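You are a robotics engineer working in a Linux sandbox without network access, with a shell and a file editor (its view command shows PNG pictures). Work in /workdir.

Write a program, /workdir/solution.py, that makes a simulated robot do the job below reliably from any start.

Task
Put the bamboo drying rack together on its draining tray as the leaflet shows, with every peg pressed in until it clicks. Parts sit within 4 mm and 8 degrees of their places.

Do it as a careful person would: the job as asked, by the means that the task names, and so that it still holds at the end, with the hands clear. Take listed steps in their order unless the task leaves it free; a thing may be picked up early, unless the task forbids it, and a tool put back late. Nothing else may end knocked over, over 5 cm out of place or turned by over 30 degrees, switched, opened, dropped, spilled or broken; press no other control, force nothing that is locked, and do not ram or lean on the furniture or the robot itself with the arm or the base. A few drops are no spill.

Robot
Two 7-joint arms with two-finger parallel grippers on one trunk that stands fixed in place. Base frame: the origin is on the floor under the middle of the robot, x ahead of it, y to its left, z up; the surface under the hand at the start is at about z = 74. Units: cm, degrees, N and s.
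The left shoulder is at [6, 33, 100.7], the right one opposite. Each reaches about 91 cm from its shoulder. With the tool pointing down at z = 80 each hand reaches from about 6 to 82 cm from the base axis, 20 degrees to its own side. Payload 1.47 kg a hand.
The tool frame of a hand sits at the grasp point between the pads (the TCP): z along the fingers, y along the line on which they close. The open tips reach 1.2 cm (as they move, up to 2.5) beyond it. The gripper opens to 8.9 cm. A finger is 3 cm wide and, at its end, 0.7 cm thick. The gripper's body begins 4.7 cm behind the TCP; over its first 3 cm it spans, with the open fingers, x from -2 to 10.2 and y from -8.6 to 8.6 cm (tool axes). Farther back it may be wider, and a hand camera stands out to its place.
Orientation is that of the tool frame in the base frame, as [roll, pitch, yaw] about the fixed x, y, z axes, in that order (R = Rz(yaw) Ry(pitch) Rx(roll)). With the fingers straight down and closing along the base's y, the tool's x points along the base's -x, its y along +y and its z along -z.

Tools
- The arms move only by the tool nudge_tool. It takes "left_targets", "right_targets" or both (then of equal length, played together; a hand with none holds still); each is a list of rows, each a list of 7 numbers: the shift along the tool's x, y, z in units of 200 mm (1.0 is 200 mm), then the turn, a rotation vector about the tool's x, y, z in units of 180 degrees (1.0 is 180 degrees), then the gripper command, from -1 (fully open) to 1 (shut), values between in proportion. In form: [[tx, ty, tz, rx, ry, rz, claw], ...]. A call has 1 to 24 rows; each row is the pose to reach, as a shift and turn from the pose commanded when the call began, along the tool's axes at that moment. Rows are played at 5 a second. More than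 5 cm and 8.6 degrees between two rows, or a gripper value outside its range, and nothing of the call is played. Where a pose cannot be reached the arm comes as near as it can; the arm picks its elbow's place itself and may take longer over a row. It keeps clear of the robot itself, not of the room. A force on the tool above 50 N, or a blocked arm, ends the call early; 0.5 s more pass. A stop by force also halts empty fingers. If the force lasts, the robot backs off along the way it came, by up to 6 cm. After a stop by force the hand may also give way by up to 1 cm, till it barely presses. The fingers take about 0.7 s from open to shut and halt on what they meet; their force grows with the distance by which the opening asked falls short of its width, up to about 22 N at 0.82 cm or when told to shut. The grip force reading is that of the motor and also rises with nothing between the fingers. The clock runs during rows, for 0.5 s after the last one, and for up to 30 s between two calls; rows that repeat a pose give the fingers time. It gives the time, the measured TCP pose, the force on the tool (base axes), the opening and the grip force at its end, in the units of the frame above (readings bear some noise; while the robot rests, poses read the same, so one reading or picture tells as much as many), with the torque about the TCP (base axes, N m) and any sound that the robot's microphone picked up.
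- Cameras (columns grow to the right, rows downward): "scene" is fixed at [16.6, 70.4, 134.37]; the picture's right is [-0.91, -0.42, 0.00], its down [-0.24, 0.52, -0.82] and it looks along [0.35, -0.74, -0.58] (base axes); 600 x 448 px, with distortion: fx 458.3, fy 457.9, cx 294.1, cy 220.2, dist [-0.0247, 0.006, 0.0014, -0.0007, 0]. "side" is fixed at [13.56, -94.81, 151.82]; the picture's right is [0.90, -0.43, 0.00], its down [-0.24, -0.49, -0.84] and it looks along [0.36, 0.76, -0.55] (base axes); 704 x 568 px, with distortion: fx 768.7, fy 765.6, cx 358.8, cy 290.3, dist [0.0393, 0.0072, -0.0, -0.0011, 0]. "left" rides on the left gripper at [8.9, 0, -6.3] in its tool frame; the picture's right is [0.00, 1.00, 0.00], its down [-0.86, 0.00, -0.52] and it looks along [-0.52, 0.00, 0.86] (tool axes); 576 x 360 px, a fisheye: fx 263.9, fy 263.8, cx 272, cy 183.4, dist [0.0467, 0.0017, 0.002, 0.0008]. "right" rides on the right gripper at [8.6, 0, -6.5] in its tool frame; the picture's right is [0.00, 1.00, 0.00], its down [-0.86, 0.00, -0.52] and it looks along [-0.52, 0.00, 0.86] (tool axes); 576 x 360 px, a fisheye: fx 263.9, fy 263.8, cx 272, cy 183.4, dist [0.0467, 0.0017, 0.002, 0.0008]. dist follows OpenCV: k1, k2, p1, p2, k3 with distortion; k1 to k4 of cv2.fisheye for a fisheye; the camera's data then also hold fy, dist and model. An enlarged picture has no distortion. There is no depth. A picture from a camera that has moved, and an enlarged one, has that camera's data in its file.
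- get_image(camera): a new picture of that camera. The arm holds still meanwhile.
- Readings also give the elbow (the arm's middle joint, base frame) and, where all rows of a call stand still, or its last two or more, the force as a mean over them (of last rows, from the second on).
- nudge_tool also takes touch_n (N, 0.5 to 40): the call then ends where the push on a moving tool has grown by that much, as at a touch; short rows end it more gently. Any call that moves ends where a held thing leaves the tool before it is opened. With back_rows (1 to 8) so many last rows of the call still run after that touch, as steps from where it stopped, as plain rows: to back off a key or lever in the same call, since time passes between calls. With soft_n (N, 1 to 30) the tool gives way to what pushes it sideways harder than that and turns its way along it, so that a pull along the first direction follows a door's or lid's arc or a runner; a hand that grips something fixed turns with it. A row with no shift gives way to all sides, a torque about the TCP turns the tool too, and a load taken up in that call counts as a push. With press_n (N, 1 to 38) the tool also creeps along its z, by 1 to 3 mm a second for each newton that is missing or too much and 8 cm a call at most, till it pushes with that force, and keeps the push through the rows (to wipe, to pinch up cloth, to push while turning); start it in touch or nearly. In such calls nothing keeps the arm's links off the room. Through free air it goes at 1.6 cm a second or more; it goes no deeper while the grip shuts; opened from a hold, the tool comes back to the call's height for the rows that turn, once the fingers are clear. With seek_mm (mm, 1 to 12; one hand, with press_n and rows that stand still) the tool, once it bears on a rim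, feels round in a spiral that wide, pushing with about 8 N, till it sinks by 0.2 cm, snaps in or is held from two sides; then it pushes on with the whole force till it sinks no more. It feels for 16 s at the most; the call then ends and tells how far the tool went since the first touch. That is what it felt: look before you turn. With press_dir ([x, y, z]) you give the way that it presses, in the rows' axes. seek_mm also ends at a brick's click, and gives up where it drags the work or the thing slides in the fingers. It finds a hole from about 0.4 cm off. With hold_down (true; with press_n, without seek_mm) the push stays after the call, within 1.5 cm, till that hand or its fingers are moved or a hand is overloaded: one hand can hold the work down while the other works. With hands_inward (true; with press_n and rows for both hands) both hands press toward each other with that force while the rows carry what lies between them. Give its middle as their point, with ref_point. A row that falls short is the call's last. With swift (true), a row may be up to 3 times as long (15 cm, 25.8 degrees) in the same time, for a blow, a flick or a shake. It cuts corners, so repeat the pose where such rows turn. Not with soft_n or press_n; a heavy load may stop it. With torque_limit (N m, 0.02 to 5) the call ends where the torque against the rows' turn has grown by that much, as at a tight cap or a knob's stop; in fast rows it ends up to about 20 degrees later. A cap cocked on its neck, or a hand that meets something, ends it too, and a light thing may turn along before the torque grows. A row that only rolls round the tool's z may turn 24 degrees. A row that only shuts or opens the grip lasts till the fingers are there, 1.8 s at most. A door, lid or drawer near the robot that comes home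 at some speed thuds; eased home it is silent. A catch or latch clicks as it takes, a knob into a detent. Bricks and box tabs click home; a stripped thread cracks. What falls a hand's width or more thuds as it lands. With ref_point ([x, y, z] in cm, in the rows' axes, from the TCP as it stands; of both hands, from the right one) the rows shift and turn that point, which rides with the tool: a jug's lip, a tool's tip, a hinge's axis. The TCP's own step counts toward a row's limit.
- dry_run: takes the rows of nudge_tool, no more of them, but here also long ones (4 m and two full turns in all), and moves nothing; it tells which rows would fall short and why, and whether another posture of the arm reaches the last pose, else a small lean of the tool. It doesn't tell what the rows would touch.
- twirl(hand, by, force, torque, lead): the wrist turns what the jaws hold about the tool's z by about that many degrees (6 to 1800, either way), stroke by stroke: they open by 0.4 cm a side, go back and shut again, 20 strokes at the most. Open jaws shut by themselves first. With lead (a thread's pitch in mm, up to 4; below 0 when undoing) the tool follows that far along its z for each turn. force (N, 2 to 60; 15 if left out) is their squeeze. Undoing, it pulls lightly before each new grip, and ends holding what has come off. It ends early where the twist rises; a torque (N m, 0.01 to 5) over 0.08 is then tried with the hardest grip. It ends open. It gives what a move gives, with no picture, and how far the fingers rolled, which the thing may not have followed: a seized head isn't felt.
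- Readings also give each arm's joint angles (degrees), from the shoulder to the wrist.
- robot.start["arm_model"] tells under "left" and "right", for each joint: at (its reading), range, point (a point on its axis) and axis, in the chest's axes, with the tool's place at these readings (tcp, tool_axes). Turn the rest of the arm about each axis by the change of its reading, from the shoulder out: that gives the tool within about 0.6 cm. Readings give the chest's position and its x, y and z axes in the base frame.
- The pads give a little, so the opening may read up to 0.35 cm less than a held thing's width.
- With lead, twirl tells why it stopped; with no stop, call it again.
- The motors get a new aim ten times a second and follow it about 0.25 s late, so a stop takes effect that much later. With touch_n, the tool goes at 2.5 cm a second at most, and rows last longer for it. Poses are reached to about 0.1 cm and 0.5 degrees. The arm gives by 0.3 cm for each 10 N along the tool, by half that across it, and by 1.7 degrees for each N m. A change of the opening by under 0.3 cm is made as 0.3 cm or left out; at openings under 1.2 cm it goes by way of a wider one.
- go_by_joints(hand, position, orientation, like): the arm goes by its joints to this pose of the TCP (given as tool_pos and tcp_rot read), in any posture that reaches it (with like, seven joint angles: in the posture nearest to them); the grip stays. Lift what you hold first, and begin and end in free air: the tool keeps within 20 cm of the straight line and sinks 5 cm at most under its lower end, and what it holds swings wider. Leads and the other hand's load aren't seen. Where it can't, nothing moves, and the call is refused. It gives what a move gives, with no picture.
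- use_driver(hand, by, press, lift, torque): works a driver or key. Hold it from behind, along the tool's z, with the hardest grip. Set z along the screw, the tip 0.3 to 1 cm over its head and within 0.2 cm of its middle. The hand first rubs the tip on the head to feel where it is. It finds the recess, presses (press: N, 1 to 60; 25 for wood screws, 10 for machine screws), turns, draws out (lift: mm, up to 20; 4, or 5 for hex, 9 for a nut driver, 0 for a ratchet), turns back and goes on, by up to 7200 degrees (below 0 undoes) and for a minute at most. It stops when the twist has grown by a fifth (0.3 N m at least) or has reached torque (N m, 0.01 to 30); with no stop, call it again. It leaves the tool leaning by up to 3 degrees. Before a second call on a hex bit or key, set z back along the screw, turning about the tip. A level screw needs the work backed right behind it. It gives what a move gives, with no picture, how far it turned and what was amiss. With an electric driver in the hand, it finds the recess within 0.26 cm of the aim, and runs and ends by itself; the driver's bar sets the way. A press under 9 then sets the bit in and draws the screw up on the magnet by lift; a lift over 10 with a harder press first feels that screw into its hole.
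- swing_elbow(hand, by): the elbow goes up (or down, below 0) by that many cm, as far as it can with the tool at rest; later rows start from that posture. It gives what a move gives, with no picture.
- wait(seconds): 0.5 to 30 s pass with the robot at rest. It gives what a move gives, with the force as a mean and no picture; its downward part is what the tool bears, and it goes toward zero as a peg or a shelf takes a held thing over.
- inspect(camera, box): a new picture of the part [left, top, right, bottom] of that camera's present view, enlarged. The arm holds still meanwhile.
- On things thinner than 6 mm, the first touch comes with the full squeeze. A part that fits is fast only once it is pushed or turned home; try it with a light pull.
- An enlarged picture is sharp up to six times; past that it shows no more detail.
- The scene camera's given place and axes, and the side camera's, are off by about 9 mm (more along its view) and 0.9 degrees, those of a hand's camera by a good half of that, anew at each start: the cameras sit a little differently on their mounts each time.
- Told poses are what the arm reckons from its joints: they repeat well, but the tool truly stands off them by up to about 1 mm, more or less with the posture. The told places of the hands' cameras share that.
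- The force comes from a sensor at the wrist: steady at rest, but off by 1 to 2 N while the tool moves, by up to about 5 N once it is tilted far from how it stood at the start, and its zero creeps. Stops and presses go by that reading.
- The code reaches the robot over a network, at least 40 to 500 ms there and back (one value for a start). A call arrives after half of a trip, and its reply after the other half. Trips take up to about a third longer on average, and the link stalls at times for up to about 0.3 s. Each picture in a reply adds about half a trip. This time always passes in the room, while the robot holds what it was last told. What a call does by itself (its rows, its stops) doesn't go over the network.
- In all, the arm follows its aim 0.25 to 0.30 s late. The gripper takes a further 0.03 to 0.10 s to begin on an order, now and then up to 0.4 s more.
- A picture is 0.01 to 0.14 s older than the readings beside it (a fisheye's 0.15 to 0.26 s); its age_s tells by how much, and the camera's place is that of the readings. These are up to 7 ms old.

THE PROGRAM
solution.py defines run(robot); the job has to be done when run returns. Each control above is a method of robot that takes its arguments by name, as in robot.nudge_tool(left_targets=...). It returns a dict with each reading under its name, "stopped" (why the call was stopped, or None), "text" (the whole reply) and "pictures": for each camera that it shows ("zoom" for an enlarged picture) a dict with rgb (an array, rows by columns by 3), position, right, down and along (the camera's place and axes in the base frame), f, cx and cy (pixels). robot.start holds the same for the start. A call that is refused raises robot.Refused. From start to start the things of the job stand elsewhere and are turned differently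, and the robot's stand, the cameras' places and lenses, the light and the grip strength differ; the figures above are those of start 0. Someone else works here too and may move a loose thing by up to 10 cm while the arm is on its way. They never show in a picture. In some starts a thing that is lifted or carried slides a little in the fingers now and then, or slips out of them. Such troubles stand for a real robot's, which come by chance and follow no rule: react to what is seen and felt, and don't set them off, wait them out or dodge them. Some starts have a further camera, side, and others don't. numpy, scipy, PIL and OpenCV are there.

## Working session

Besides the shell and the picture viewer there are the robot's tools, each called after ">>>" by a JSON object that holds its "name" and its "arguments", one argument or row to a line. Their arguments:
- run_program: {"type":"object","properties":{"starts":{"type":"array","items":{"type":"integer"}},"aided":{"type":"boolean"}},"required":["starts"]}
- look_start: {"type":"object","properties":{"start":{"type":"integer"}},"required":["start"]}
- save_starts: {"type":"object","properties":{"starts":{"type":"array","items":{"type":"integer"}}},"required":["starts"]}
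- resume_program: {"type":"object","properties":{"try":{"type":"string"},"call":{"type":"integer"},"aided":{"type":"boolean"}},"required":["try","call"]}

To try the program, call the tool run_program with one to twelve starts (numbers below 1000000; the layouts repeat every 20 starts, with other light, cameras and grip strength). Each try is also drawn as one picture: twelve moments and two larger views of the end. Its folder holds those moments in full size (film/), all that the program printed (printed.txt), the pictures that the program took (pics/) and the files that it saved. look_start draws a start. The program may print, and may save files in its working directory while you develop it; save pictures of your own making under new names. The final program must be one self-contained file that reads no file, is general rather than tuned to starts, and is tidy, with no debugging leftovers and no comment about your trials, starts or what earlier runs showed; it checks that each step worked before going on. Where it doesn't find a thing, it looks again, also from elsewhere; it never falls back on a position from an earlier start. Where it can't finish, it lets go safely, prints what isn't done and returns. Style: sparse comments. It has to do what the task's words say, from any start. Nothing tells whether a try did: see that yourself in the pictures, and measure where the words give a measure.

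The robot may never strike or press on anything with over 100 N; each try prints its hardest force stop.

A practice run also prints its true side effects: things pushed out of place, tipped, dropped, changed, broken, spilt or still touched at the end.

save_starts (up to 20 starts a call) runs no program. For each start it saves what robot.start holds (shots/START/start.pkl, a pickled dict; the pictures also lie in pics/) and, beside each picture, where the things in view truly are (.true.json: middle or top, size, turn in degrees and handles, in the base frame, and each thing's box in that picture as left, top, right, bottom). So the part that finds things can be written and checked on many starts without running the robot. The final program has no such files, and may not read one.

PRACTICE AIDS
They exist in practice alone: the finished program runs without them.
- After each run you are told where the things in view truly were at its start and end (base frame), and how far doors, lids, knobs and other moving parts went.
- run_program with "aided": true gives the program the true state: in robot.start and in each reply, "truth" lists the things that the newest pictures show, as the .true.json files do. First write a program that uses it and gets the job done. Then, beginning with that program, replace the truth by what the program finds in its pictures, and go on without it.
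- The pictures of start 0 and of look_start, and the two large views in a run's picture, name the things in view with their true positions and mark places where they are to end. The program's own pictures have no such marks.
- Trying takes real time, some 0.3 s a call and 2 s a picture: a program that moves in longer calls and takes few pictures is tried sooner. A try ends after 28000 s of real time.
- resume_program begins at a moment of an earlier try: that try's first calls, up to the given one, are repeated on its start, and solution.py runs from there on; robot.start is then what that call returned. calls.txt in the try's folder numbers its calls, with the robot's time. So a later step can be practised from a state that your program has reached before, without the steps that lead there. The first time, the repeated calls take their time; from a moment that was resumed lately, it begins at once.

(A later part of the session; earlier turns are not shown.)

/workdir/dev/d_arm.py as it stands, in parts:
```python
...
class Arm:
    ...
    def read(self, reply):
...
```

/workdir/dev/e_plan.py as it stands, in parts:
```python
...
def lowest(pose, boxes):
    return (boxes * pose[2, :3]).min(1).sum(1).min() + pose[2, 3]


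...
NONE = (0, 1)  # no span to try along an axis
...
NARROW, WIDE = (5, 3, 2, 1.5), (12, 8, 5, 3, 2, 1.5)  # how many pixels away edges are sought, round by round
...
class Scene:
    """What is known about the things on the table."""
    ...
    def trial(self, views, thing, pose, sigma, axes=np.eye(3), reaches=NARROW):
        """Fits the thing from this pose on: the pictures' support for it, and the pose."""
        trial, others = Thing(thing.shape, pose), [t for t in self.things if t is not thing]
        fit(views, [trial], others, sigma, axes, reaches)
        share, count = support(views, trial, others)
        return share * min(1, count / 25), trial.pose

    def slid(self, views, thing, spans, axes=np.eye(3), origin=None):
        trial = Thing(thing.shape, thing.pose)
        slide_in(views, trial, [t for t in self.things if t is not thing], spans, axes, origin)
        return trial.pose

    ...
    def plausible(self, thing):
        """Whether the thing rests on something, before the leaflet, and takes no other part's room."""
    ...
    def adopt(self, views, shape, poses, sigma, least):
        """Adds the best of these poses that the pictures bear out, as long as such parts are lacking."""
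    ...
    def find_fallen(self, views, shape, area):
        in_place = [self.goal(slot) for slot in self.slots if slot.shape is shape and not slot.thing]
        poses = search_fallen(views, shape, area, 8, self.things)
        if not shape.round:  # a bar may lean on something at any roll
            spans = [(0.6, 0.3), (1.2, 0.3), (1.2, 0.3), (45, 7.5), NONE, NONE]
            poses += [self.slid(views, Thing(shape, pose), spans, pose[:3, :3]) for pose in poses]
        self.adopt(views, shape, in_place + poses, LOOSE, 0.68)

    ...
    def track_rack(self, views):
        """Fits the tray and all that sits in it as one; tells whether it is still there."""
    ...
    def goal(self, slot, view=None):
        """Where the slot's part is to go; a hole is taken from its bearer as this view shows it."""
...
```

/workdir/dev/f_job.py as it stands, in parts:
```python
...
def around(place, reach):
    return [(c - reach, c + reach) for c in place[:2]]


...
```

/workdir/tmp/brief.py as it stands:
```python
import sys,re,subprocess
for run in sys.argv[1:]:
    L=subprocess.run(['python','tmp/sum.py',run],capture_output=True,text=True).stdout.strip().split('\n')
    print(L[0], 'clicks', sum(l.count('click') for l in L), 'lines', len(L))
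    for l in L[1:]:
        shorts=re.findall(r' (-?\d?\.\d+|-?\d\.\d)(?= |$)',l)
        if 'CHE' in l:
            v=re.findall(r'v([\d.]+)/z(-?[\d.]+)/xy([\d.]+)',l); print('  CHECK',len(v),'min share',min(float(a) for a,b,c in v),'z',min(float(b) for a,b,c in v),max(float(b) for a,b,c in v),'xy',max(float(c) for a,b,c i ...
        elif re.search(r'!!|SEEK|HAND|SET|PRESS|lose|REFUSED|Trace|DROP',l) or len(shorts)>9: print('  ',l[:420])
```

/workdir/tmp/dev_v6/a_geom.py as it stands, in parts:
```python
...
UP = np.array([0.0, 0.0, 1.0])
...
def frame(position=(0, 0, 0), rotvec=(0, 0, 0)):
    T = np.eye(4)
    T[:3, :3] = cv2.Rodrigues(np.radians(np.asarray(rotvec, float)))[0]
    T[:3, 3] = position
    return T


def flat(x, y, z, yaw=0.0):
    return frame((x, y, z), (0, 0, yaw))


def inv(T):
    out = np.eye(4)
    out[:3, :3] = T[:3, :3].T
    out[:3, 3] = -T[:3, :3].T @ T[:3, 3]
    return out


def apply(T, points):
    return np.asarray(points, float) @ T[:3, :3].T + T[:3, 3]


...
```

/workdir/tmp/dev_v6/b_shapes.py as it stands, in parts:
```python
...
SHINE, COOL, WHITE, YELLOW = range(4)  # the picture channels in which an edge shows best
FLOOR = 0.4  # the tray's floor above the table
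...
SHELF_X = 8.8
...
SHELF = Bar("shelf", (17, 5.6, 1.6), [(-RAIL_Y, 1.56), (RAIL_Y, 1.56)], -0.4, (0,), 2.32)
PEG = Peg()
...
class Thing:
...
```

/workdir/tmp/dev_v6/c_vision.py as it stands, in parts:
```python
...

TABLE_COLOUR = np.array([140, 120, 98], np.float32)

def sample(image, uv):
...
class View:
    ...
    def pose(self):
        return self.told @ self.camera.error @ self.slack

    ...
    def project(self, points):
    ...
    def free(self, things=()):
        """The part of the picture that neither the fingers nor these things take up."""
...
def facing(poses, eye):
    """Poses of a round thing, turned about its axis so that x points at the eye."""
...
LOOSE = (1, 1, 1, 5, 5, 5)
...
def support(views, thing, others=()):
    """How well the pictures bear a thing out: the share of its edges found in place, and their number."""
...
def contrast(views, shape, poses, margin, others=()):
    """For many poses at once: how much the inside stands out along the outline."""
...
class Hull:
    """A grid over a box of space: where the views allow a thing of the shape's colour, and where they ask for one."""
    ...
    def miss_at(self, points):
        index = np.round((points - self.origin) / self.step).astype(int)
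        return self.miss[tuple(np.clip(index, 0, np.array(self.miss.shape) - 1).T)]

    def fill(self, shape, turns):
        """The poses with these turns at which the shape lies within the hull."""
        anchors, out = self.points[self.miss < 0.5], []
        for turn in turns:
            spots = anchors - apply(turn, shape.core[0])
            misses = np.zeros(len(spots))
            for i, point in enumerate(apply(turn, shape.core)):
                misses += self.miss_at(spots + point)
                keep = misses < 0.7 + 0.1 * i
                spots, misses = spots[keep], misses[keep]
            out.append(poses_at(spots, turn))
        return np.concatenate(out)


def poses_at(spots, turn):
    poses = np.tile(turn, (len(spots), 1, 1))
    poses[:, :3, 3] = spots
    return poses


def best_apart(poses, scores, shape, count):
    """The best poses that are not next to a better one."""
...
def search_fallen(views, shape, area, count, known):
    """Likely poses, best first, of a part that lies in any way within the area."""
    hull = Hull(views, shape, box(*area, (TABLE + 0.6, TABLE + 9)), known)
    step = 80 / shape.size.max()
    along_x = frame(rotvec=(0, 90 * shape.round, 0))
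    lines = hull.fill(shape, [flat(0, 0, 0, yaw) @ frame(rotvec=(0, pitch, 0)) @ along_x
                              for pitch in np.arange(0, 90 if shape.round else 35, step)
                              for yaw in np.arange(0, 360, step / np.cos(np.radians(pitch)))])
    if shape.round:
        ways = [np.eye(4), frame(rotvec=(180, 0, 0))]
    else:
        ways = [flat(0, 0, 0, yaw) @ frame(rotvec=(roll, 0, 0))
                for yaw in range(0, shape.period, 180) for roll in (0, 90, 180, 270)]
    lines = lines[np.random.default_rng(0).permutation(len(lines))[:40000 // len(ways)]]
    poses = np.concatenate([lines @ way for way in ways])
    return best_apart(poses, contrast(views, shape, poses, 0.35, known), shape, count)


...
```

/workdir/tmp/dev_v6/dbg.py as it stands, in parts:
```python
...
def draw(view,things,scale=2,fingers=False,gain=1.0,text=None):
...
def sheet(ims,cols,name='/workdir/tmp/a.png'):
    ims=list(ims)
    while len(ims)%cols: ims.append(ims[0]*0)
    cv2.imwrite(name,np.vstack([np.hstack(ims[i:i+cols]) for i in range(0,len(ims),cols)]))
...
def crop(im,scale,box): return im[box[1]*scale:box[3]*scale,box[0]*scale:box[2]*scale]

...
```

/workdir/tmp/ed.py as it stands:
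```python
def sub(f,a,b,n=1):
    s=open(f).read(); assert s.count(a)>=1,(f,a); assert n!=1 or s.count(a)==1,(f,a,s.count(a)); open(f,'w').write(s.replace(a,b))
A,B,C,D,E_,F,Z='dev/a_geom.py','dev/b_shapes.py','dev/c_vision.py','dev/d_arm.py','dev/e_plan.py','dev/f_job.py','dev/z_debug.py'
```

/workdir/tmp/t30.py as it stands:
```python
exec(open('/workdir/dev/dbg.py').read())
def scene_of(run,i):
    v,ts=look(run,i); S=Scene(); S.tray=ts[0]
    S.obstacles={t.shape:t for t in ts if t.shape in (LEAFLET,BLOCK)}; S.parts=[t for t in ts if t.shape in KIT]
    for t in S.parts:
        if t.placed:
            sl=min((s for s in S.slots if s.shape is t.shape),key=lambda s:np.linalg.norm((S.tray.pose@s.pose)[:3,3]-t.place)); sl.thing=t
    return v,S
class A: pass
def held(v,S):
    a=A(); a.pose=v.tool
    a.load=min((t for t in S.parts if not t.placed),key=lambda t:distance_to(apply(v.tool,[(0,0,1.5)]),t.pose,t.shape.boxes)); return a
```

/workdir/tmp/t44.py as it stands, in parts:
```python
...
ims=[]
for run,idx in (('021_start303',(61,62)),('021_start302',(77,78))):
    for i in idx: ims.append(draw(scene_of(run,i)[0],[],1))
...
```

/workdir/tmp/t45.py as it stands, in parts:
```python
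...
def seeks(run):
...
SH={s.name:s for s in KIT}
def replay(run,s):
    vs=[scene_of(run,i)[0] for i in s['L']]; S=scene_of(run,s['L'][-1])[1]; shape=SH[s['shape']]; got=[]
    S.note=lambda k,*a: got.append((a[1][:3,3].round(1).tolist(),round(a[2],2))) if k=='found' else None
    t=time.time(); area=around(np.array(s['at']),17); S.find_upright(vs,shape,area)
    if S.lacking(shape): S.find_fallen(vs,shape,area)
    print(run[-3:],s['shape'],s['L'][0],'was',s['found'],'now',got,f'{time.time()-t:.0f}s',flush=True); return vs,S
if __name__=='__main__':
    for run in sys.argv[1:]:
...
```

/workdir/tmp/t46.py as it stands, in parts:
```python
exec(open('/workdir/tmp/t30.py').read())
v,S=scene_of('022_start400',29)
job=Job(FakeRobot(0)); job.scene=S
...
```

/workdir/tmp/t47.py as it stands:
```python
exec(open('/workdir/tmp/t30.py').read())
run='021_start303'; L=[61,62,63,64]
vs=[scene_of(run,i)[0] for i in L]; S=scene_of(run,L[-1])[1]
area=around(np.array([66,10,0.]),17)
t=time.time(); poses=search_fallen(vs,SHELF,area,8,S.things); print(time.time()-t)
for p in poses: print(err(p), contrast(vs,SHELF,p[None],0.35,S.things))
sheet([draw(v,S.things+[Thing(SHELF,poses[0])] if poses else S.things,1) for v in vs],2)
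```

View /workdir/tmp/a.png

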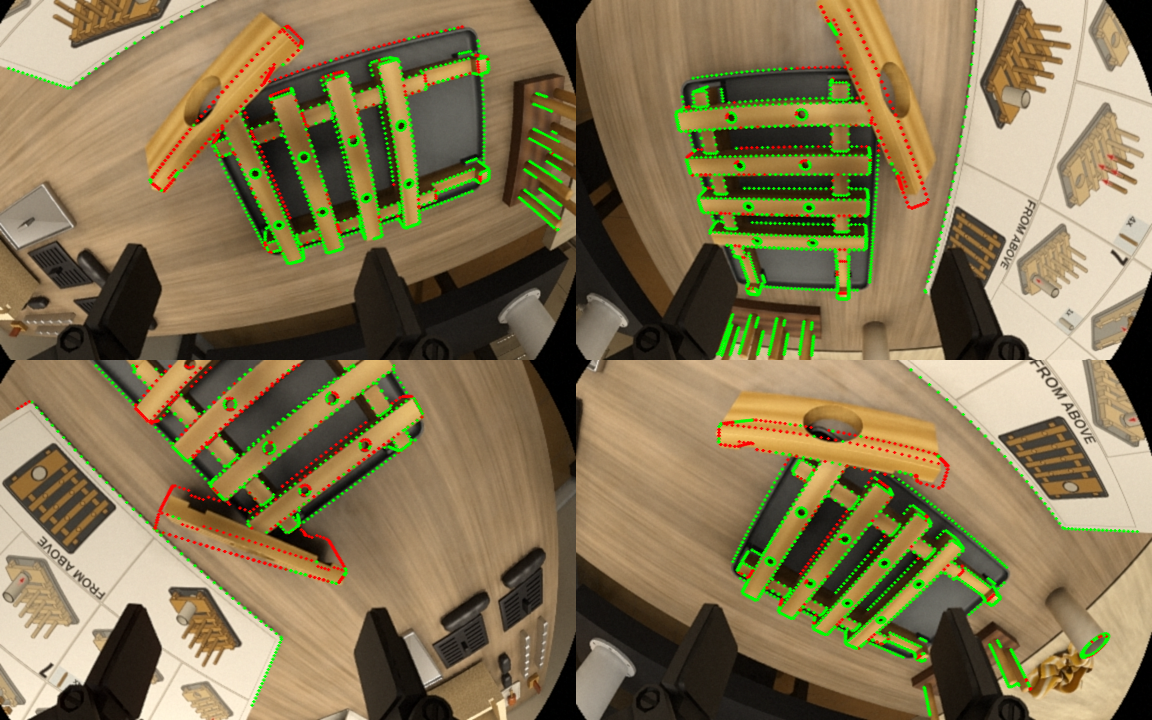

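```bash
cd /workdir; cat >> tmp/t47.py <<'E'
spans = [(0.6, 0.3), (1.2, 0.3), (1.2, 0.3), (45, 7.5), NONE, NONE]
best=None
for p in poses[:6]:
    t=time.time(); q=S.slid(vs,Thing(SHELF,p),spans,p[:3,:3]); T=Thing(SHELF,q); t1=time.time()-t
    sh,r=S.trial(vs,T,q,LOOSE); sh2,r2=S.trial(vs,T,q,LOOSE,reaches=WIDE); T.pose=r2
    print(err(q),contrast(vs,SHELF,q[None],0.2,S.things),round(sh,2),round(sh2,2),err(r2),S.plausible(T),lowest(r2,SHELF.boxes),round(t1,1))
    if best is None or sh2>best[0]: best=sh2,r2
sheet([draw(v,S.things+[Thing(SHELF,best[1])],1) for v in vs],2)
E
OMP_NUM_THREADS=1 python tmp/t47.py | tail -6
```

```text
[68.83 12.98 77.3  51.99 95.25 75.  ] [0.473] 0.3 0.41 [69.11 13.08 76.11 52.25 80.95 90.13] False 73.19167251007723 4.7
[ 69.97  13.43  77.   -52.49  35.56 -61.59] [0.53] 0.81 0.81 [ 70.15  13.55  76.83 -49.62  31.85 -60.52] True 74.02268940399281 5.7
[ 68.96  12.73  77.67 -67.69  62.56 -37.37] [0.386] 0.29 0.45 [ 69.25  13.14  76.17 -70.76  45.88 -54.32] False 73.27492027118825 7.4
[68.76 12.78 76.2  51.99 95.25 75.  ] [0.475] 0.36 0.44 [69.24 13.13 76.16 50.55 78.3  91.84] False 73.23308289551419 5.8
[ 71.71  13.9   74.01 -65.06 -91.54  84.76] [0.458] 0.35 0.45 [ 71.5   14.08  72.36 -56.78 -87.19  86.43] False 69.50728996390303 5.0
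[ 68.86  13.49  77.84 -67.81  52.01 -45.66] [0.371] 0.34 0.5 [ 69.77  13.36  76.51 -59.51  38.41 -57.98] True 73.58989569400978 5.2
```

```bash
cd /workdir; python - <<'E'
exec(open('tmp/ed.py').read())
sub(C,'''        ways = [flat(0, 0, 0, yaw) @ frame(rotvec=(roll, 0, 0))
                for yaw in range(0, shape.period, 180) for roll in (0, 90, 180, 270)]
    lines = lines[np.random.default_rng(0).permutation(len(lines))[:40000 // len(ways)]]
    poses = np.concatenate([lines @ way for way in ways])
    return''','''        rolls = np.arange(0, 360, 90 / round(shape.size[1:].max() / 1.4))
        ways = [flat(0, 0, 0, yaw) @ frame(rotvec=(roll, 0, 0)) for yaw in range(0, shape.period, 180) for roll in rolls]
    shuffled = np.random.default_rng(0).permutation
    lines = shuffled(lines)[:40000]
    poses = np.concatenate([lines @ way for way in ways])
    if not shape.round:
        poses = hull.within(poses, np.array(list(itertools.product((-0.9, 0.9), (-1, 1), (-1, 1)))) * (shape.size / 2 - 0.55))
    poses = shuffled(poses)[:40000]
    return''')
sub(C,'''    def fill(self, shape, turns):''','''    def within(self, poses, points):
        """Those of the poses that keep nearly all these points within the hull."""
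        return poses[sum(self.miss_at(poses[:, :3, :3] @ point + poses[:, :3, 3]) for point in points) < 2]

    def fill(self, shape, turns):''')
E
cat > tmp/t48.py <<'E'
import sys
exec(open('/workdir/tmp/t45.py').read().split("if __name__")[0])
def ff(self, views, shape, area):
    in_place = [self.goal(slot) for slot in self.slots if slot.shape is shape and not slot.thing]
    self.adopt(views, shape, in_place + search_fallen(views, shape, area, 10, self.things), LOOSE, 0.68)
Scene.find_fallen=ff
cases=[('021_start303',61),('021_start303',65),('021_start303',32),('021_start302',14),('021_start300',26),('021_start316',10),('021_start319',20),('021_start319',57),('021_start302',31),('021_start303',10),('022_start400',18),('023_start400',10)]
rng=np.random.default_rng(int(sys.argv[1]))
for run,L0 in cases:
    ss=[s for s in seeks(run) if s['L'] and abs(s['L'][0]-L0)<2]
    if not ss: print('none',run,L0,[s['L'][:1] for s in seeks(run)]); continue
    s=ss[0]; s['at']=list(np.array(s['at'])+rng.uniform(-.5,.5,3)); replay(run,s)
    _looks.clear()
E
export OMP_NUM_THREADS=1; (timeout 560 python tmp/t48.py 1 > tmp/o1.txt 2>&1 &) ; timeout 560 python tmp/t48.py 2 > tmp/o2.txt 2>&1; sed 's/np.float32//g' tmp/o1.txt tmp/o2.txt
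```

```text
303 shelf 61 was [] now [] 80s
303 shelf 65 was [] now [([70.2, 13.5, 76.8], (0.78))] 79s
303 rail 32 was [([44.96, 2.5, 75.66], '0.94')] now [([45.0, 2.5, 75.7], (0.94))] 81s
302 rail 14 was [] now [([54.6, 6.4, 76.2], (0.85))] 74s
300 slat 26 was [] now [] 57s
316 rail 10 was [([53.23, 6.57, 75.08], '0.97')] now [([53.2, 6.6, 75.0], (0.75))] 71s
319 rail 20 was [([50.3, -3.15, 75.8], '0.98')] now [([50.3, -3.1, 75.8], (0.99))] 73s
303 shelf 61 was [] now [] 81s
303 shelf 65 was [] now [([70.2, 13.5, 76.8], (0.77))] 77s
303 rail 32 was [([44.96, 2.5, 75.66], '0.94')] now [([45.0, 2.5, 75.7], (0.93))] 79s
302 rail 14 was [] now [([54.6, 6.4, 76.2], (0.85))] 76s
300 slat 26 was [] now [([51.0, 19.5, 77.2], (0.92))] 60s
316 rail 10 was [([53.23, 6.57, 75.08], '0.97')] now [] 68s
319 rail 20 was [([50.3, -3.15, 75.8], '0.98')] now [([50.3, -3.1, 75.8], (0.99))] 73s
```

```bash
cd /workdir; cat > tmp/t49.py <<'E'
import sys
exec(open('/workdir/tmp/t45.py').read().split("if __name__")[0])
run,L0=sys.argv[1],int(sys.argv[2])
s=[s for s in seeks(run) if s['L'] and abs(s['L'][0]-L0)<2][0]
vs=[scene_of(run,i)[0] for i in s['L']]; S=scene_of(run,s['L'][-1])[1]; shape=SH[s['shape']]
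w=Hull.within
def w2(self,poses,points):
    o=w(self,poses,points); print('poses',len(poses),len(o)); return o
Hull.within=w2
poses=search_fallen(vs,shape,around(np.array(s['at']),17),10,S.things); best=(0,None)
for p in poses:
    T=Thing(shape,p); sh,r=S.trial(vs,T,p,LOOSE); sh2,r2=S.trial(vs,T,r,LOOSE); T.pose=r2
    print(err(p),contrast(vs,shape,p[None],0.35,S.things),round(sh,2),round(sh2,2),err(r2),S.plausible(T))
    best=max(best,(sh2,r2),key=lambda x:x[0])
sheet([draw(v,S.things+[Thing(shape,best[1])],1) for v in vs],2,sys.argv[3])
E
export OMP_NUM_THREADS=1; (python tmp/t49.py 021_start303 61 tmp/b.png > tmp/o1.txt 2>&1 &); python tmp/t49.py 021_start316 10 tmp/a.png; sleep 15; cat tmp/o1.txt; grep -A8 "found rail \[53.23" runs/021_start316/log.txt | head -3;  grep -B3 "found rail \[53.23" runs/021_start316/log.txt
```

```text
poses 640000 303296
[  52.94    6.8    75.5  -100.25  101.61  -42.09] [0.548] 0.67 0.75 [ 53.24   6.6   75.05 -68.76  69.64 -70.15] True
[  52.64    6.5    74.6   126.42 -128.13   -0.  ] [0.543] 0.44 0.45 [  52.5     6.64   74.19 -123.42  125.18   -7.1 ] False
[  38.1   -12.87   82.45 -109.01   93.95  -45.64] [0.429] 0.26 0.25 [  38.37  -12.65   82.65 -111.9    87.33  -48.72] True
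[  52.59    6.18   75.23 -127.83 -123.62   -3.43] [0.425] 0.37 0.44 [ 52.42   6.65  74.15 126.37 124.58   3.06] False
[ 53.16   5.58  75.53 -67.58  69.88 -66.15] [0.409] 0.75 0.76 [ 53.25   6.6   75.05 -68.28  69.12 -70.47] True
[ 53.27   7.09  75.2  -34.64  36.07 -87.08] [0.405] 0.36 0.76 [ 53.26   6.6   75.06 -67.24  68.01 -71.17] True
[ 53.16   5.58  75.53 101.98 101.78  45.33] [0.403] 0.4 0.47 [53.12  5.83 75.49 82.55 79.48 61.84] True
[ 52.67   7.39  75.8   -0.    -0.   -92.31] [0.401] 0.24 0.24 [ 52.41   6.96  75.61  -3.16   8.57 -91.32] False
[  52.97    7.42   75.83  125.01 -126.41    3.36] [0.397] 0.22 0.26 [  53.19    7.56   76.75 -124.28  126.19   -4.71] True
[ 35.84 -18.7   80.9  101.42 100.07  41.45] [0.377] 0.34 0.33 [ 35.34 -19.15  80.41 101.76  97.19  42.02] False
poses 640000 225446
[69.01 13.26 78.27 42.   91.27 78.27] [0.5] 0.25 0.27 [69.1  13.26 77.74 37.93 86.37 79.94] False
[ 69.98  13.76  76.13 -57.81  40.15 -52.1 ] [0.495] 0.44 0.6 [ 69.86  13.4   76.58 -57.2   36.71 -58.69] True
[69.88 13.16 77.3  43.29 65.34 97.78] [0.495] 0.59 0.6 [69.87 13.41 76.59 40.63 63.32 99.87] True
[ 69.19  13.25  76.7  -79.81  49.42 -49.42] [0.489] 0.32 0.44 [ 69.28  13.14  76.2  -70.5   45.43 -54.77] False
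[ 69.92  13.5   76.45 103.66 -57.41 -50.29] [0.426] 0.47 0.47 [ 69.87  13.41  76.6  100.48 -65.44 -40.91] True
[ 69.28  12.57  78.22 -62.04  67.07 -29.73] [0.419] 0.26 0.28 [ 68.92  12.68  77.67 -68.54  64.82 -35.3 ] False
[  72.68   18.01   81.76   48.77   61.08 -154.39] [0.409] 0.16 0.15 [  73.02   17.82   81.46   48.39   60.34 -156.21] True
[ 69.67  13.5   77.95 -56.13  41.93 -46.66] [0.406] 0.34 0.6 [ 69.86  13.4   76.58 -57.33  36.78 -58.66] True
[  69.91   13.86   78.27  -78.74 -106.4    83.54] [0.397] 0.21 0.24 [  70.07   13.95   77.69  -77.38 -113.9    70.62] True
[  69.55   14.92   76.4   -65.87 -108.87   72.74] [0.382] 0.17 0.16 [  69.53   15.02   76.7   -64.11 -110.24   66.78] False
   found rail [53.23, 6.57, 75.08, -68.94, 69.86, -69.98] 0.97
 plan left rail [34.1, 4.0, 75.6] face0 c0.6 tips[0.0, 0.0, -0.9] (32.0 -43 ln0) o2.9
  #40 t144 l 17r  p[34.11, 3.95, 85.12] F[0.3, 0.1, -0.2] w8.88 g0 J[39.0, -2.0, 7.0, 140.0, 0.0, 42.0, -44.0] 
  #39 look 13 miss [-0.01, 0.03, 0.02]
   observe tray at [55.2, 6.25, 74.0] d[0.0, -0.04, 0.0, -0.0, -0.0, -0.02] s0.99/731 -0.03 
   turnabout rail 0.97 0.68
   found rail [53.23, 6.57, 75.08, -68.94, 69.86, -69.98] 0.97
```

View /workdir/tmp/a.png

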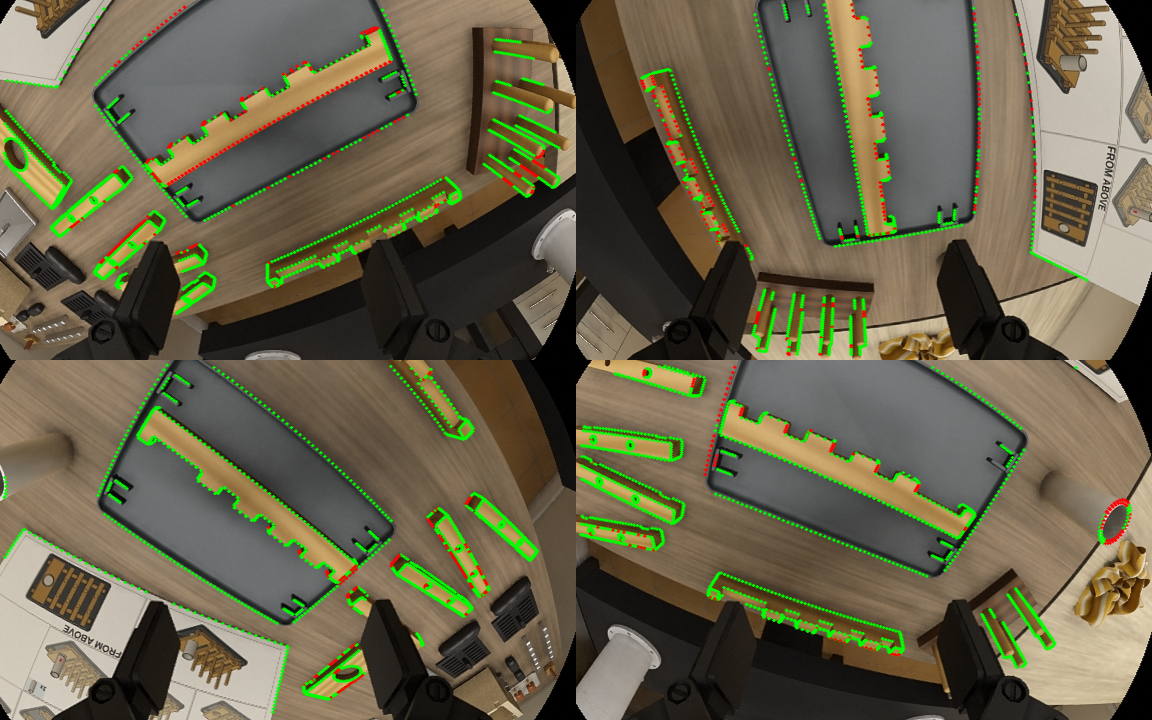

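```bash
cd /workdir; python - <<'E'
exec(open('tmp/ed.py').read())
sub(E_,'''        poses = search_fallen(views, shape, area, 8, self.things)
        if not shape.round:  # a bar may lean on something at any roll
            spans = [(0.6, 0.3), (1.2, 0.3), (1.2, 0.3), (45, 7.5), NONE, NONE]
            poses += [self.slid(views, Thing(shape, pose), spans, pose[:3, :3]) for pose in poses]
''','''        poses = search_fallen(views, shape, area, 10, self.things)
        if not shape.round:  # a bar's long edges are easily taken for each other
            spans = [(0.6, 0.3), (0.8, 0.2), (0.8, 0.2), (15, 5), NONE, NONE]
            fitted = [self.trial(views, Thing(shape, pose), pose, LOOSE) for pose in poses]
            poses += [self.slid(views, Thing(shape, pose), spans, pose[:3, :3]) for share, pose in fitted if share > 0.35]
''')
s=open('tmp/t45.py').read().replace("shape=SH[s['shape']]; got=[]","shape=SH[s['shape']]; got=[]\n    for k in range(len(vs)): S.track_rack(vs[:k+1])"); open('tmp/t45.py','w').write(s)
s=open('tmp/t48.py').read().replace("Scene.find_fallen=ff","").replace("for run,L0 in cases:","for run,L0 in cases[int(sys.argv[1])%2::2]+cases[:2]:"); open('tmp/t48.py','w').write(s)
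E
export OMP_NUM_THREADS=1; (timeout 900 python tmp/t48.py 1 > tmp/o1.txt 2>&1 &) ; timeout 900 python tmp/t48.py 2 > tmp/o2.txt 2>&1; sleep 20; sed 's/np.float32//g' tmp/o1.txt tmp/o2.txt
```

```text
303 shelf 65 was [] now [([70.2, 13.5, 76.8], (0.82))] 95s
302 rail 14 was [] now [([54.6, 6.4, 76.2], (0.84))] 67s
316 rail 10 was [([53.23, 6.57, 75.08], '0.97')] now [([53.2, 6.6, 75.1], (0.97))] 59s
319 slat 57 was [([55.0, 14.99, 77.13], '0.94')] now [([55.0, 15.0, 77.1], (0.94))] 58s
303 rail 10 was [([36.17, 3.32, 74.7], '0.85')] now [([36.2, 3.3, 74.7], (0.85))] 73s
400 rail 10 was [([57.34, 0.17, 76.46], '0.95')] now [([57.3, 0.2, 76.5], (0.95))] 65s
303 shelf 61 was [] now [([70.2, 13.6, 76.8], (0.82))] 59s
303 shelf 65 was [] now [([70.2, 13.5, 76.8], (0.82))] 62s
303 shelf 61 was [] now [([70.2, 13.6, 76.8], (0.82))] 86s
303 rail 32 was [([44.96, 2.5, 75.66], '0.94')] now [([45.0, 2.5, 75.7], (0.94))] 72s
300 slat 26 was [] now [([51.0, 19.5, 77.2], (0.92))] 62s
319 rail 20 was [([50.3, -3.15, 75.8], '0.98')] now [([50.3, -3.2, 75.8], (0.98))] 62s
302 slat 31 was [([37.12, 33.2, 74.9], '0.87')] now [([37.1, 33.2, 74.9], (0.86))] 67s
400 slat 18 was [([56.23, 25.47, 74.9], '0.96')] now [([56.2, 25.5, 74.9], (0.97))] 52s
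303 shelf 61 was [] now [([70.2, 13.6, 76.8], (0.82))] 57s
303 shelf 65 was [] now [([70.2, 13.5, 76.8], (0.82))] 62s
```

```bash
cd /workdir; python tmp/brief.py 021_start305 021_start302 | cut -c1-250 | grep -i peg | head -12
```

```text
   #210 fpegsla2 R h.63 DROP[54.9 -5.0 84.4] !!#219 arm did not get there SET
   #310 npegsla4 R h.48 DROP[52.2 -9.3 84.5] lose:peg@L73 !!#319 part slipped out
   #319 npegsla4 SEEK:peg found:peg[52.28 -9.25 79.15 0.0 0.0 -0.0] 0.65 R h.50 h.00 1.86 no(0.08) E[.2,.06|.46,.61] -29.55 1.79 no(0.12) E[.38,.03|.14,-.04] -29.55 1.72 no(0.09) E[-.08,-.01|.16,.32] -29.55 1.64 no(0.06) E[.3,-.19|.17,.1] -29.55 1.62
   #398 npegsla4 SEEK:peg found:peg[58.25 1.31 76.69 146.88 -12.89 93.54] 0.95 lose:peg@L84 !!#407part for it can be reached
   #407 npegsla4 SEEK:peg found:peg[58.26 1.33 76.7 146.75 -13.09 93.55] 0.97 lose:peg@L88 !!#416part for it can be reached
   #416 npegsla4 SEEK:peg found:peg[59.07 1.17 76.32 -5.77 -66.53 -8.77] 0.84 lose:peg@L92 !!#425part for it can be reached
   #425 npegsla4 SEEK:peg found:peg[58.26 1.32 76.72 147.29 -13.43 92.54] 0.98 lose:peg@L96 !!#434part for it can be reached
   #434 npegsla4 SEEK:peg found:peg[58.2 1.31 76.65 145.08 -12.56 96.21] 0.97 lose:peg@L100 !!#443part for it can be reached
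   #443 cup SEEK:peg found:peg[58.38 1.32 76.67 150.28 -14.74 87.23] 0.91 R h.50~.52 h.48~.59 .01 v0.99/z0.01/xy0.09
   #223 npegsla1 R h.87 h.25 .97 no(0.04) E[.26,.05|.56,.17] 42.27 .96 1.01 .97 .96 .94 no(0.06) E[.52,.05|.27,.3] 42.27 .93 no(0.03) E[.12,-.15|.48,.24] 42.27 .93 no(0.05) E[-.03,.15|.52,-.47] 42.27 .87 no(0.07) E[.5,-.14|.26,.44] 42.27 .83 no(0.12)
   #305 npegsla1 SEEK:peg found:peg[57.35 15.45 78.21 55.01 -133.64 18.51] 0.8 R h.53 h.27 1.02 no(0.05) E[.12,.02|-.35,-.09] 42.2 1.01 1.02 1.01 1.04 .87 click(0.78) E[.33,-.02|-.41,-1.65] 42.2
   #365 npegsla2 R h.88 DROP[52.1 -3.8 84.4] lose:peg@L75 !!#374 part slipped out
```

```bash
cd /workdir; python tmp/brief.py 021_start300 021_start301 021_start303 021_start304 021_start305 021_start302 021_start316 021_start319| grep -E "####|peg" | sed -E 's/ [0-9.]+ no\(.*$//' | cut -c1-200 | grep -E "####|SEEK|DROP" | awk 'NR<60'
```

```text
##### 021_start300 clicks 8 lines 20
##### 021_start301 clicks 8 lines 22
##### 021_start303 clicks 8 lines 27
   #610 fpegsla1 SEEK:shelf SEEK:shelf SEEK:shelf SEEK:shelf SEEK:shelf SEEK:shelf SEEK:shelf R h.58 h.10
   #758 fpegsla3 R h.41 DROP[61.6 -13.2 84.4] lose:peg@L270 !!#767 part slipped out
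   #768 fpegsla3 SEEK:peg found:peg[61.71 -17.34 76.12 -83.59 -88.03 -54.76] 0.96 R h.53 h.38 .82 click(0.78) E[.01,-.05|.15,-.26] -3.2
##### 021_start304 clicks 6 lines 28
   #722 npegsla1 L h.79 DROP[63.8 -1.7 84.4] !!#731 arm did not get there SET !!#732 arm did not get there SET !!#733 arm did not get there
   #764 fpegsla2 SEEK:peg found:peg[61.43 -19.08 79.3 -13.21 -12.66 -91.75] 0.97 found:peg[61.46 -14.6 79.28 -12.51 -12.49 -89.44] 0.98 L h.80 h.37 .87 click(0.75) E[-.02,-.09|.41,-.11] -3.34
##### 021_start305 clicks 8 lines 27
   #210 fpegsla2 R h.63 DROP[54.9 -5.0 84.4] !!#219 arm did not get there SET
   #310 npegsla4 R h.48 DROP[52.2 -9.3 84.5] lose:peg@L73 !!#319 part slipped out
   #319 npegsla4 SEEK:peg found:peg[52.28 -9.25 79.15 0.0 0.0 -0.0] 0.65 R h.50 h.00
   #398 npegsla4 SEEK:peg found:peg[58.25 1.31 76.69 146.88 -12.89 93.54] 0.95 lose:peg@L84 !!#407part for it can be reached
   #407 npegsla4 SEEK:peg found:peg[58.26 1.33 76.7 146.75 -13.09 93.55] 0.97 lose:peg@L88 !!#416part for it can be reached
   #416 npegsla4 SEEK:peg found:peg[59.07 1.17 76.32 -5.77 -66.53 -8.77] 0.84 lose:peg@L92 !!#425part for it can be reached
   #425 npegsla4 SEEK:peg found:peg[58.26 1.32 76.72 147.29 -13.43 92.54] 0.98 lose:peg@L96 !!#434part for it can be reached
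   #434 npegsla4 SEEK:peg found:peg[58.2 1.31 76.65 145.08 -12.56 96.21] 0.97 lose:peg@L100 !!#443part for it can be reached
   #443 cup SEEK:peg found:peg[58.38 1.32 76.67 150.28 -14.74 87.23] 0.91 R h.50~.52 h.48~.59 .01 v0.99/z0.01/xy0.09
##### 021_start302 clicks 7 lines 34
   #305 npegsla1 SEEK:peg found:peg[57.35 15.45 78.21 55.01 -133.64 18.51] 0.8 R h.53 h.27
   #365 npegsla2 R h.88 DROP[52.1 -3.8 84.4] lose:peg@L75 !!#374 part slipped out
   #375 npegsla2 SEEK:peg lose:peg@L77 SEEK:peg found:peg[59.34 14.78 75.13 -118.52 -14.21 -121.36] 0.84 SEEK:peg SEEK:peg SEEK:peg SEEK:peg SEEK:peg R h.83 h.19
   #500 fpegsla4 SEEK:peg found:peg[59.34 14.83 75.2 -124.37 -14.87 -115.99] 0.95 SEEK:peg SEEK:peg SEEK:peg SEEK:peg SEEK:peg SEEK:peg lose:peg@L140 !!#566part for it can be reached
   #566 fpegsla4 SEEK:peg found:peg[59.33 14.84 75.12 -115.85 -13.8 -123.78] 0.91 SEEK:peg SEEK:peg SEEK:peg SEEK:peg SEEK:peg SEEK:peg lose:peg@L168 !!#631part for it can be reached
   #631 fpegsla4 SEEK:peg found:peg[59.38 14.82 75.2 -124.17 -15.27 -115.76] 0.93 SEEK:peg SEEK:peg SEEK:peg SEEK:peg SEEK:peg SEEK:peg lose:peg@L196 !!#696part for it can be reached
   #696 fpegsla4 SEEK:peg found:peg[59.37 14.83 75.23 -124.08 -14.65 -116.45] 0.93 found:peg[60.52 13.96 81.27 11.4 -120.17 6.5] 0.76 lose:peg@L200 lose:peg@L200 !!#706part for it can be reached
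   #706 fpegsla4 SEEK:peg found:peg[59.33 14.84 75.12 -119.98 -14.26 -120.18] 0.96 SEEK:peg SEEK:peg SEEK:peg SEEK:peg SEEK:peg SEEK:peg lose:peg@L228 !!#770part for it can be reached
   #770 fpegsla4 SEEK:peg found:peg[59.37 14.85 75.23 -124.9 -14.96 -115.45] 0.94 SEEK:peg SEEK:peg SEEK:peg SEEK:peg SEEK:peg SEEK:peg lose:peg@L256 !!#836part for it can be reached
   #836 npegsla4 SEEK:peg found:peg[59.41 14.86 75.25 -124.67 -15.03 -115.57] 0.94 found:peg[60.84 14.17 81.92 14.41 -125.12 7.38] 0.71 lose:peg@L260 lose:peg@L260 !!#846part for it can be reached
   #846 npegsla4 SEEK:peg found:peg[59.32 14.84 75.12 -119.27 -14.29 -120.7] 0.95 SEEK:peg SEEK:peg SEEK:peg SEEK:peg SEEK:peg SEEK:peg lose:peg@L288 !!#910part for it can be reached
   #910 npegsla4 SEEK:peg found:peg[59.36 14.84 75.22 -124.19 -14.8 -116.21] 0.94 SEEK:peg SEEK:peg SEEK:peg SEEK:peg SEEK:peg SEEK:peg lose:peg@L316 !!#975part for it can be reached
   #975 npegsla4 SEEK:peg found:peg[59.33 14.83 75.16 -116.0 -13.75 -123.71] 0.92 SEEK:peg SEEK:peg SEEK:peg SEEK:peg SEEK:peg SEEK:peg lose:peg@L344 !!#1040part for it can be reached
   #1040 npegsla4 SEEK:peg found:peg[59.36 14.83 75.2 -124.87 -15.02 -115.42] 0.94 SEEK:peg SEEK:peg SEEK:peg SEEK:peg SEEK:peg SEEK:peg lose:peg@L372 !!#1105part for it can be reached
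   #1105 npegsla4 SEEK:peg found:peg[59.33 14.84 75.18 -116.49 -13.79 -123.31] 0.88 found:peg[61.06 14.08 81.59 11.52 -120.71 6.5] 0.68 lose:peg@L376 lose:peg@L376 !!#1115part for it can be reached
   #1115 npegsla4 SEEK:peg found:peg[59.31 14.83 75.13 -119.74 -14.22 -120.41] 0.89 SEEK:peg SEEK:peg SEEK:peg SEEK:peg SEEK:peg SEEK:peg lose:peg@L404 !!#1179part for it can be reached
   #1179 cup SEEK:peg found:peg[59.34 14.84 75.17 -124.63 -15.49 -115.16] 0.92 SEEK:peg SEEK:peg SEEK:peg SEEK:peg SEEK:peg SEEK:peg R h.73~.75 h.76~.78 -.02 v0.97/z-0.03/xy0.10
##### 021_start316 clicks 8 lines 22
   #321 fpegsla4 R h.78 DROP[41.6 -9.9 84.5] lose:peg@L77 !!#330 part slipped out
   #331 fpegsla4 SEEK:peg found:peg[40.56 -12.87 76.06 44.03 -57.11 65.85] 0.93 R h.80 h.41 .78 click(0.72) E[-.04,.03|-.31,-.06] -3.14
##### 021_start319 clicks 8 lines 24
```

```bash
cd /workdir; cat > tmp/t50.py <<'E'
exec(open('/workdir/tmp/t45.py').read().split("if __name__")[0])
run='021_start302'
s=[s for s in seeks(run) if s['L'] and 74<s['L'][0]<79][0]; print(s)
vs=[scene_of(run,i)[0] for i in s['L']]; S=scene_of(run,s['L'][-1])[1]
c=S.tray.pose@flat(SHELF_X,0,3.4); ims=[]
for v in vs:
    u=v.project(c[:3,3]).astype(int); x0=np.clip(u[0]-110,0,356); y0=np.clip(u[1]-80,0,200)
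    ims.append(crop(draw(v,[],3),3,(x0,y0,x0+220,y0+160)))
sheet(ims,2)
E
python tmp/t50.py
```

```text
{'shape': 'peg', 'at': [52.1, -3.8, 84.4], 'L': [76, 77, 78, 79], 'found': []}
```

View /workdir/tmp/a.png

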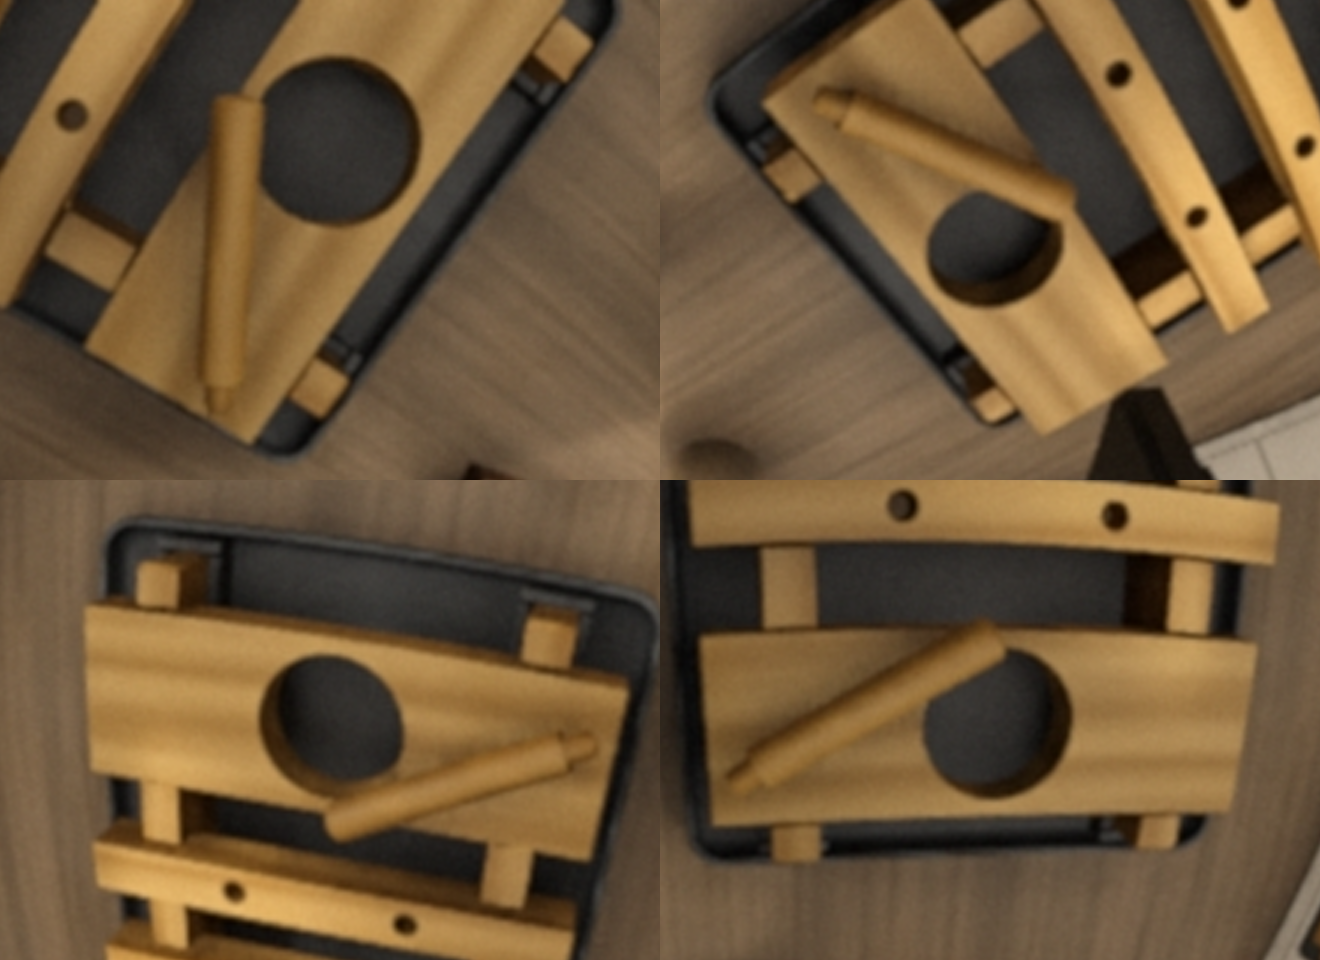

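```bash
cd /workdir; cat > tmp/t51.py <<'E'
exec(open('/workdir/tmp/t45.py').read().split("if __name__")[0])
def shading(views, poses, top_pose):
    zs=np.arange(-2.9,4.0,0.55); tot=np.zeros(len(poses))
    for view in views:
        shine=np.ascontiguousarray(view.channels[...,SHINE]); free=view.free()
        for first in range(0,len(poses),20000):
            P=facing(poses[first:first+20000],view.eye)
            def at(y,zs,x=0):
                pts=P[:,None,:3,3]+zs[None,:,None]*P[:,None,:3,2]+y*P[:,None,:3,1]+x*UP
                return sample(shine,view.project(pts))
            crest=at(0,zs,0.45); l=at(0.56,zs); r=at(-0.56,zs)
            s=np.tanh(np.minimum(crest-l,crest-r)/25).sum(1)
            zt=np.array([-3.9,-3.5]); c=at(0,zt,0.3)
            s+=np.tanh(np.minimum(c-at(0.35,zt),c-at(-0.35,zt))/25).sum(1)
            s+=np.tanh((at(0,np.array([3.8]),0.45)-at(0,np.array([4.3])))/25).sum(1)
            tot[first:first+20000]+=s/(len(zs)+3)
    return tot/len(views)
def test(run,L,name=None):
    vs=[scene_of(run,i)[0] for i in L]; S=scene_of(run,L[-1])[1]
    for k in range(len(vs)): S.track_rack(vs[:k+1])
    top=S.tray.pose@flat(SHELF_X,0,FLOOR+3.4+0.64,90)
    spots=apply(top,[(x,y,0) for x in np.arange(-8.4,8.5,0.3) for y in np.arange(-2.8,2.9,0.2)])
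    poses=np.concatenate([poses_at(spots,flat(0,0,0,yaw)@frame(rotvec=(0,90,0))) for yaw in range(0,360,4)])
    t=time.time(); sc=shading(vs,poses,top); best=best_apart(poses,sc+0.3,PEG,3)
    print(run,L[0],[(apply(inv(top),b[:3,3])[:2].round(1),round(np.degrees(np.arctan2(b[1,2],b[0,2]))),shading(vs,b[None],top).round(2)) for b in best],round(time.time()-t))
    if name:
        T=Thing(PEG,best[0]); print(support(vs,T,S.things)); ims=[]
        for v in vs:
            u=v.project(top[:3,3]).astype(int); x0=np.clip(u[0]-110,0,356); y0=np.clip(u[1]-80,0,200)
            ims.append(crop(draw(v,[T],3),3,(x0,y0,x0+220,y0+160)))
        sheet(ims,2)
if __name__=='__main__':
    test('021_start302',[76,77,78,79],1)
    for run in ('022_start405','022_start414','022_start410'):
        n=len(pickle.load(open(f'runs/{run}/looks.pkl','rb'))); test(run,list(range(n-4,n)))
    test('021_start305',[85,86,87,88])
E
OMP_NUM_THREADS=1 python tmp/t51.py
```

```text
021_start302 76 [(array([-4.2,  0.6]), 28, array([0.77])), (array([-4.2,  0.6]), -152, array([0.76])), (array([-2.7,  1.4]), -152, array([0.55]))] 8
(np.float32(0.2413793), 29)
022_start405 64 [(array([4.2, 2.6]), 0, array([0.3])), (array([4.5, 2.6]), 180, array([0.24])), (array([2.7, 2.6]), 176, array([0.21]))] 6
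022_start414 88 [(array([-3.6,  2.4]), 8, array([0.33])), (array([-3.9,  2.4]), -176, array([0.3])), (array([-2.1,  2.6]), 4, array([0.27]))] 6
022_start410 74 [(array([3.3, 2.6]), 172, array([0.21])), (array([3. , 2.6]), -8, array([0.15])), (array([-5.7, -0.4]), 4, array([0.1]))] 7
021_start305 85 [(array([-2.7,  2.4]), -176, array([0.28])), (array([-2.1,  2.4]), 8, array([0.28])), (array([2.7, 2.4]), -4, array([0.27]))] 6
```

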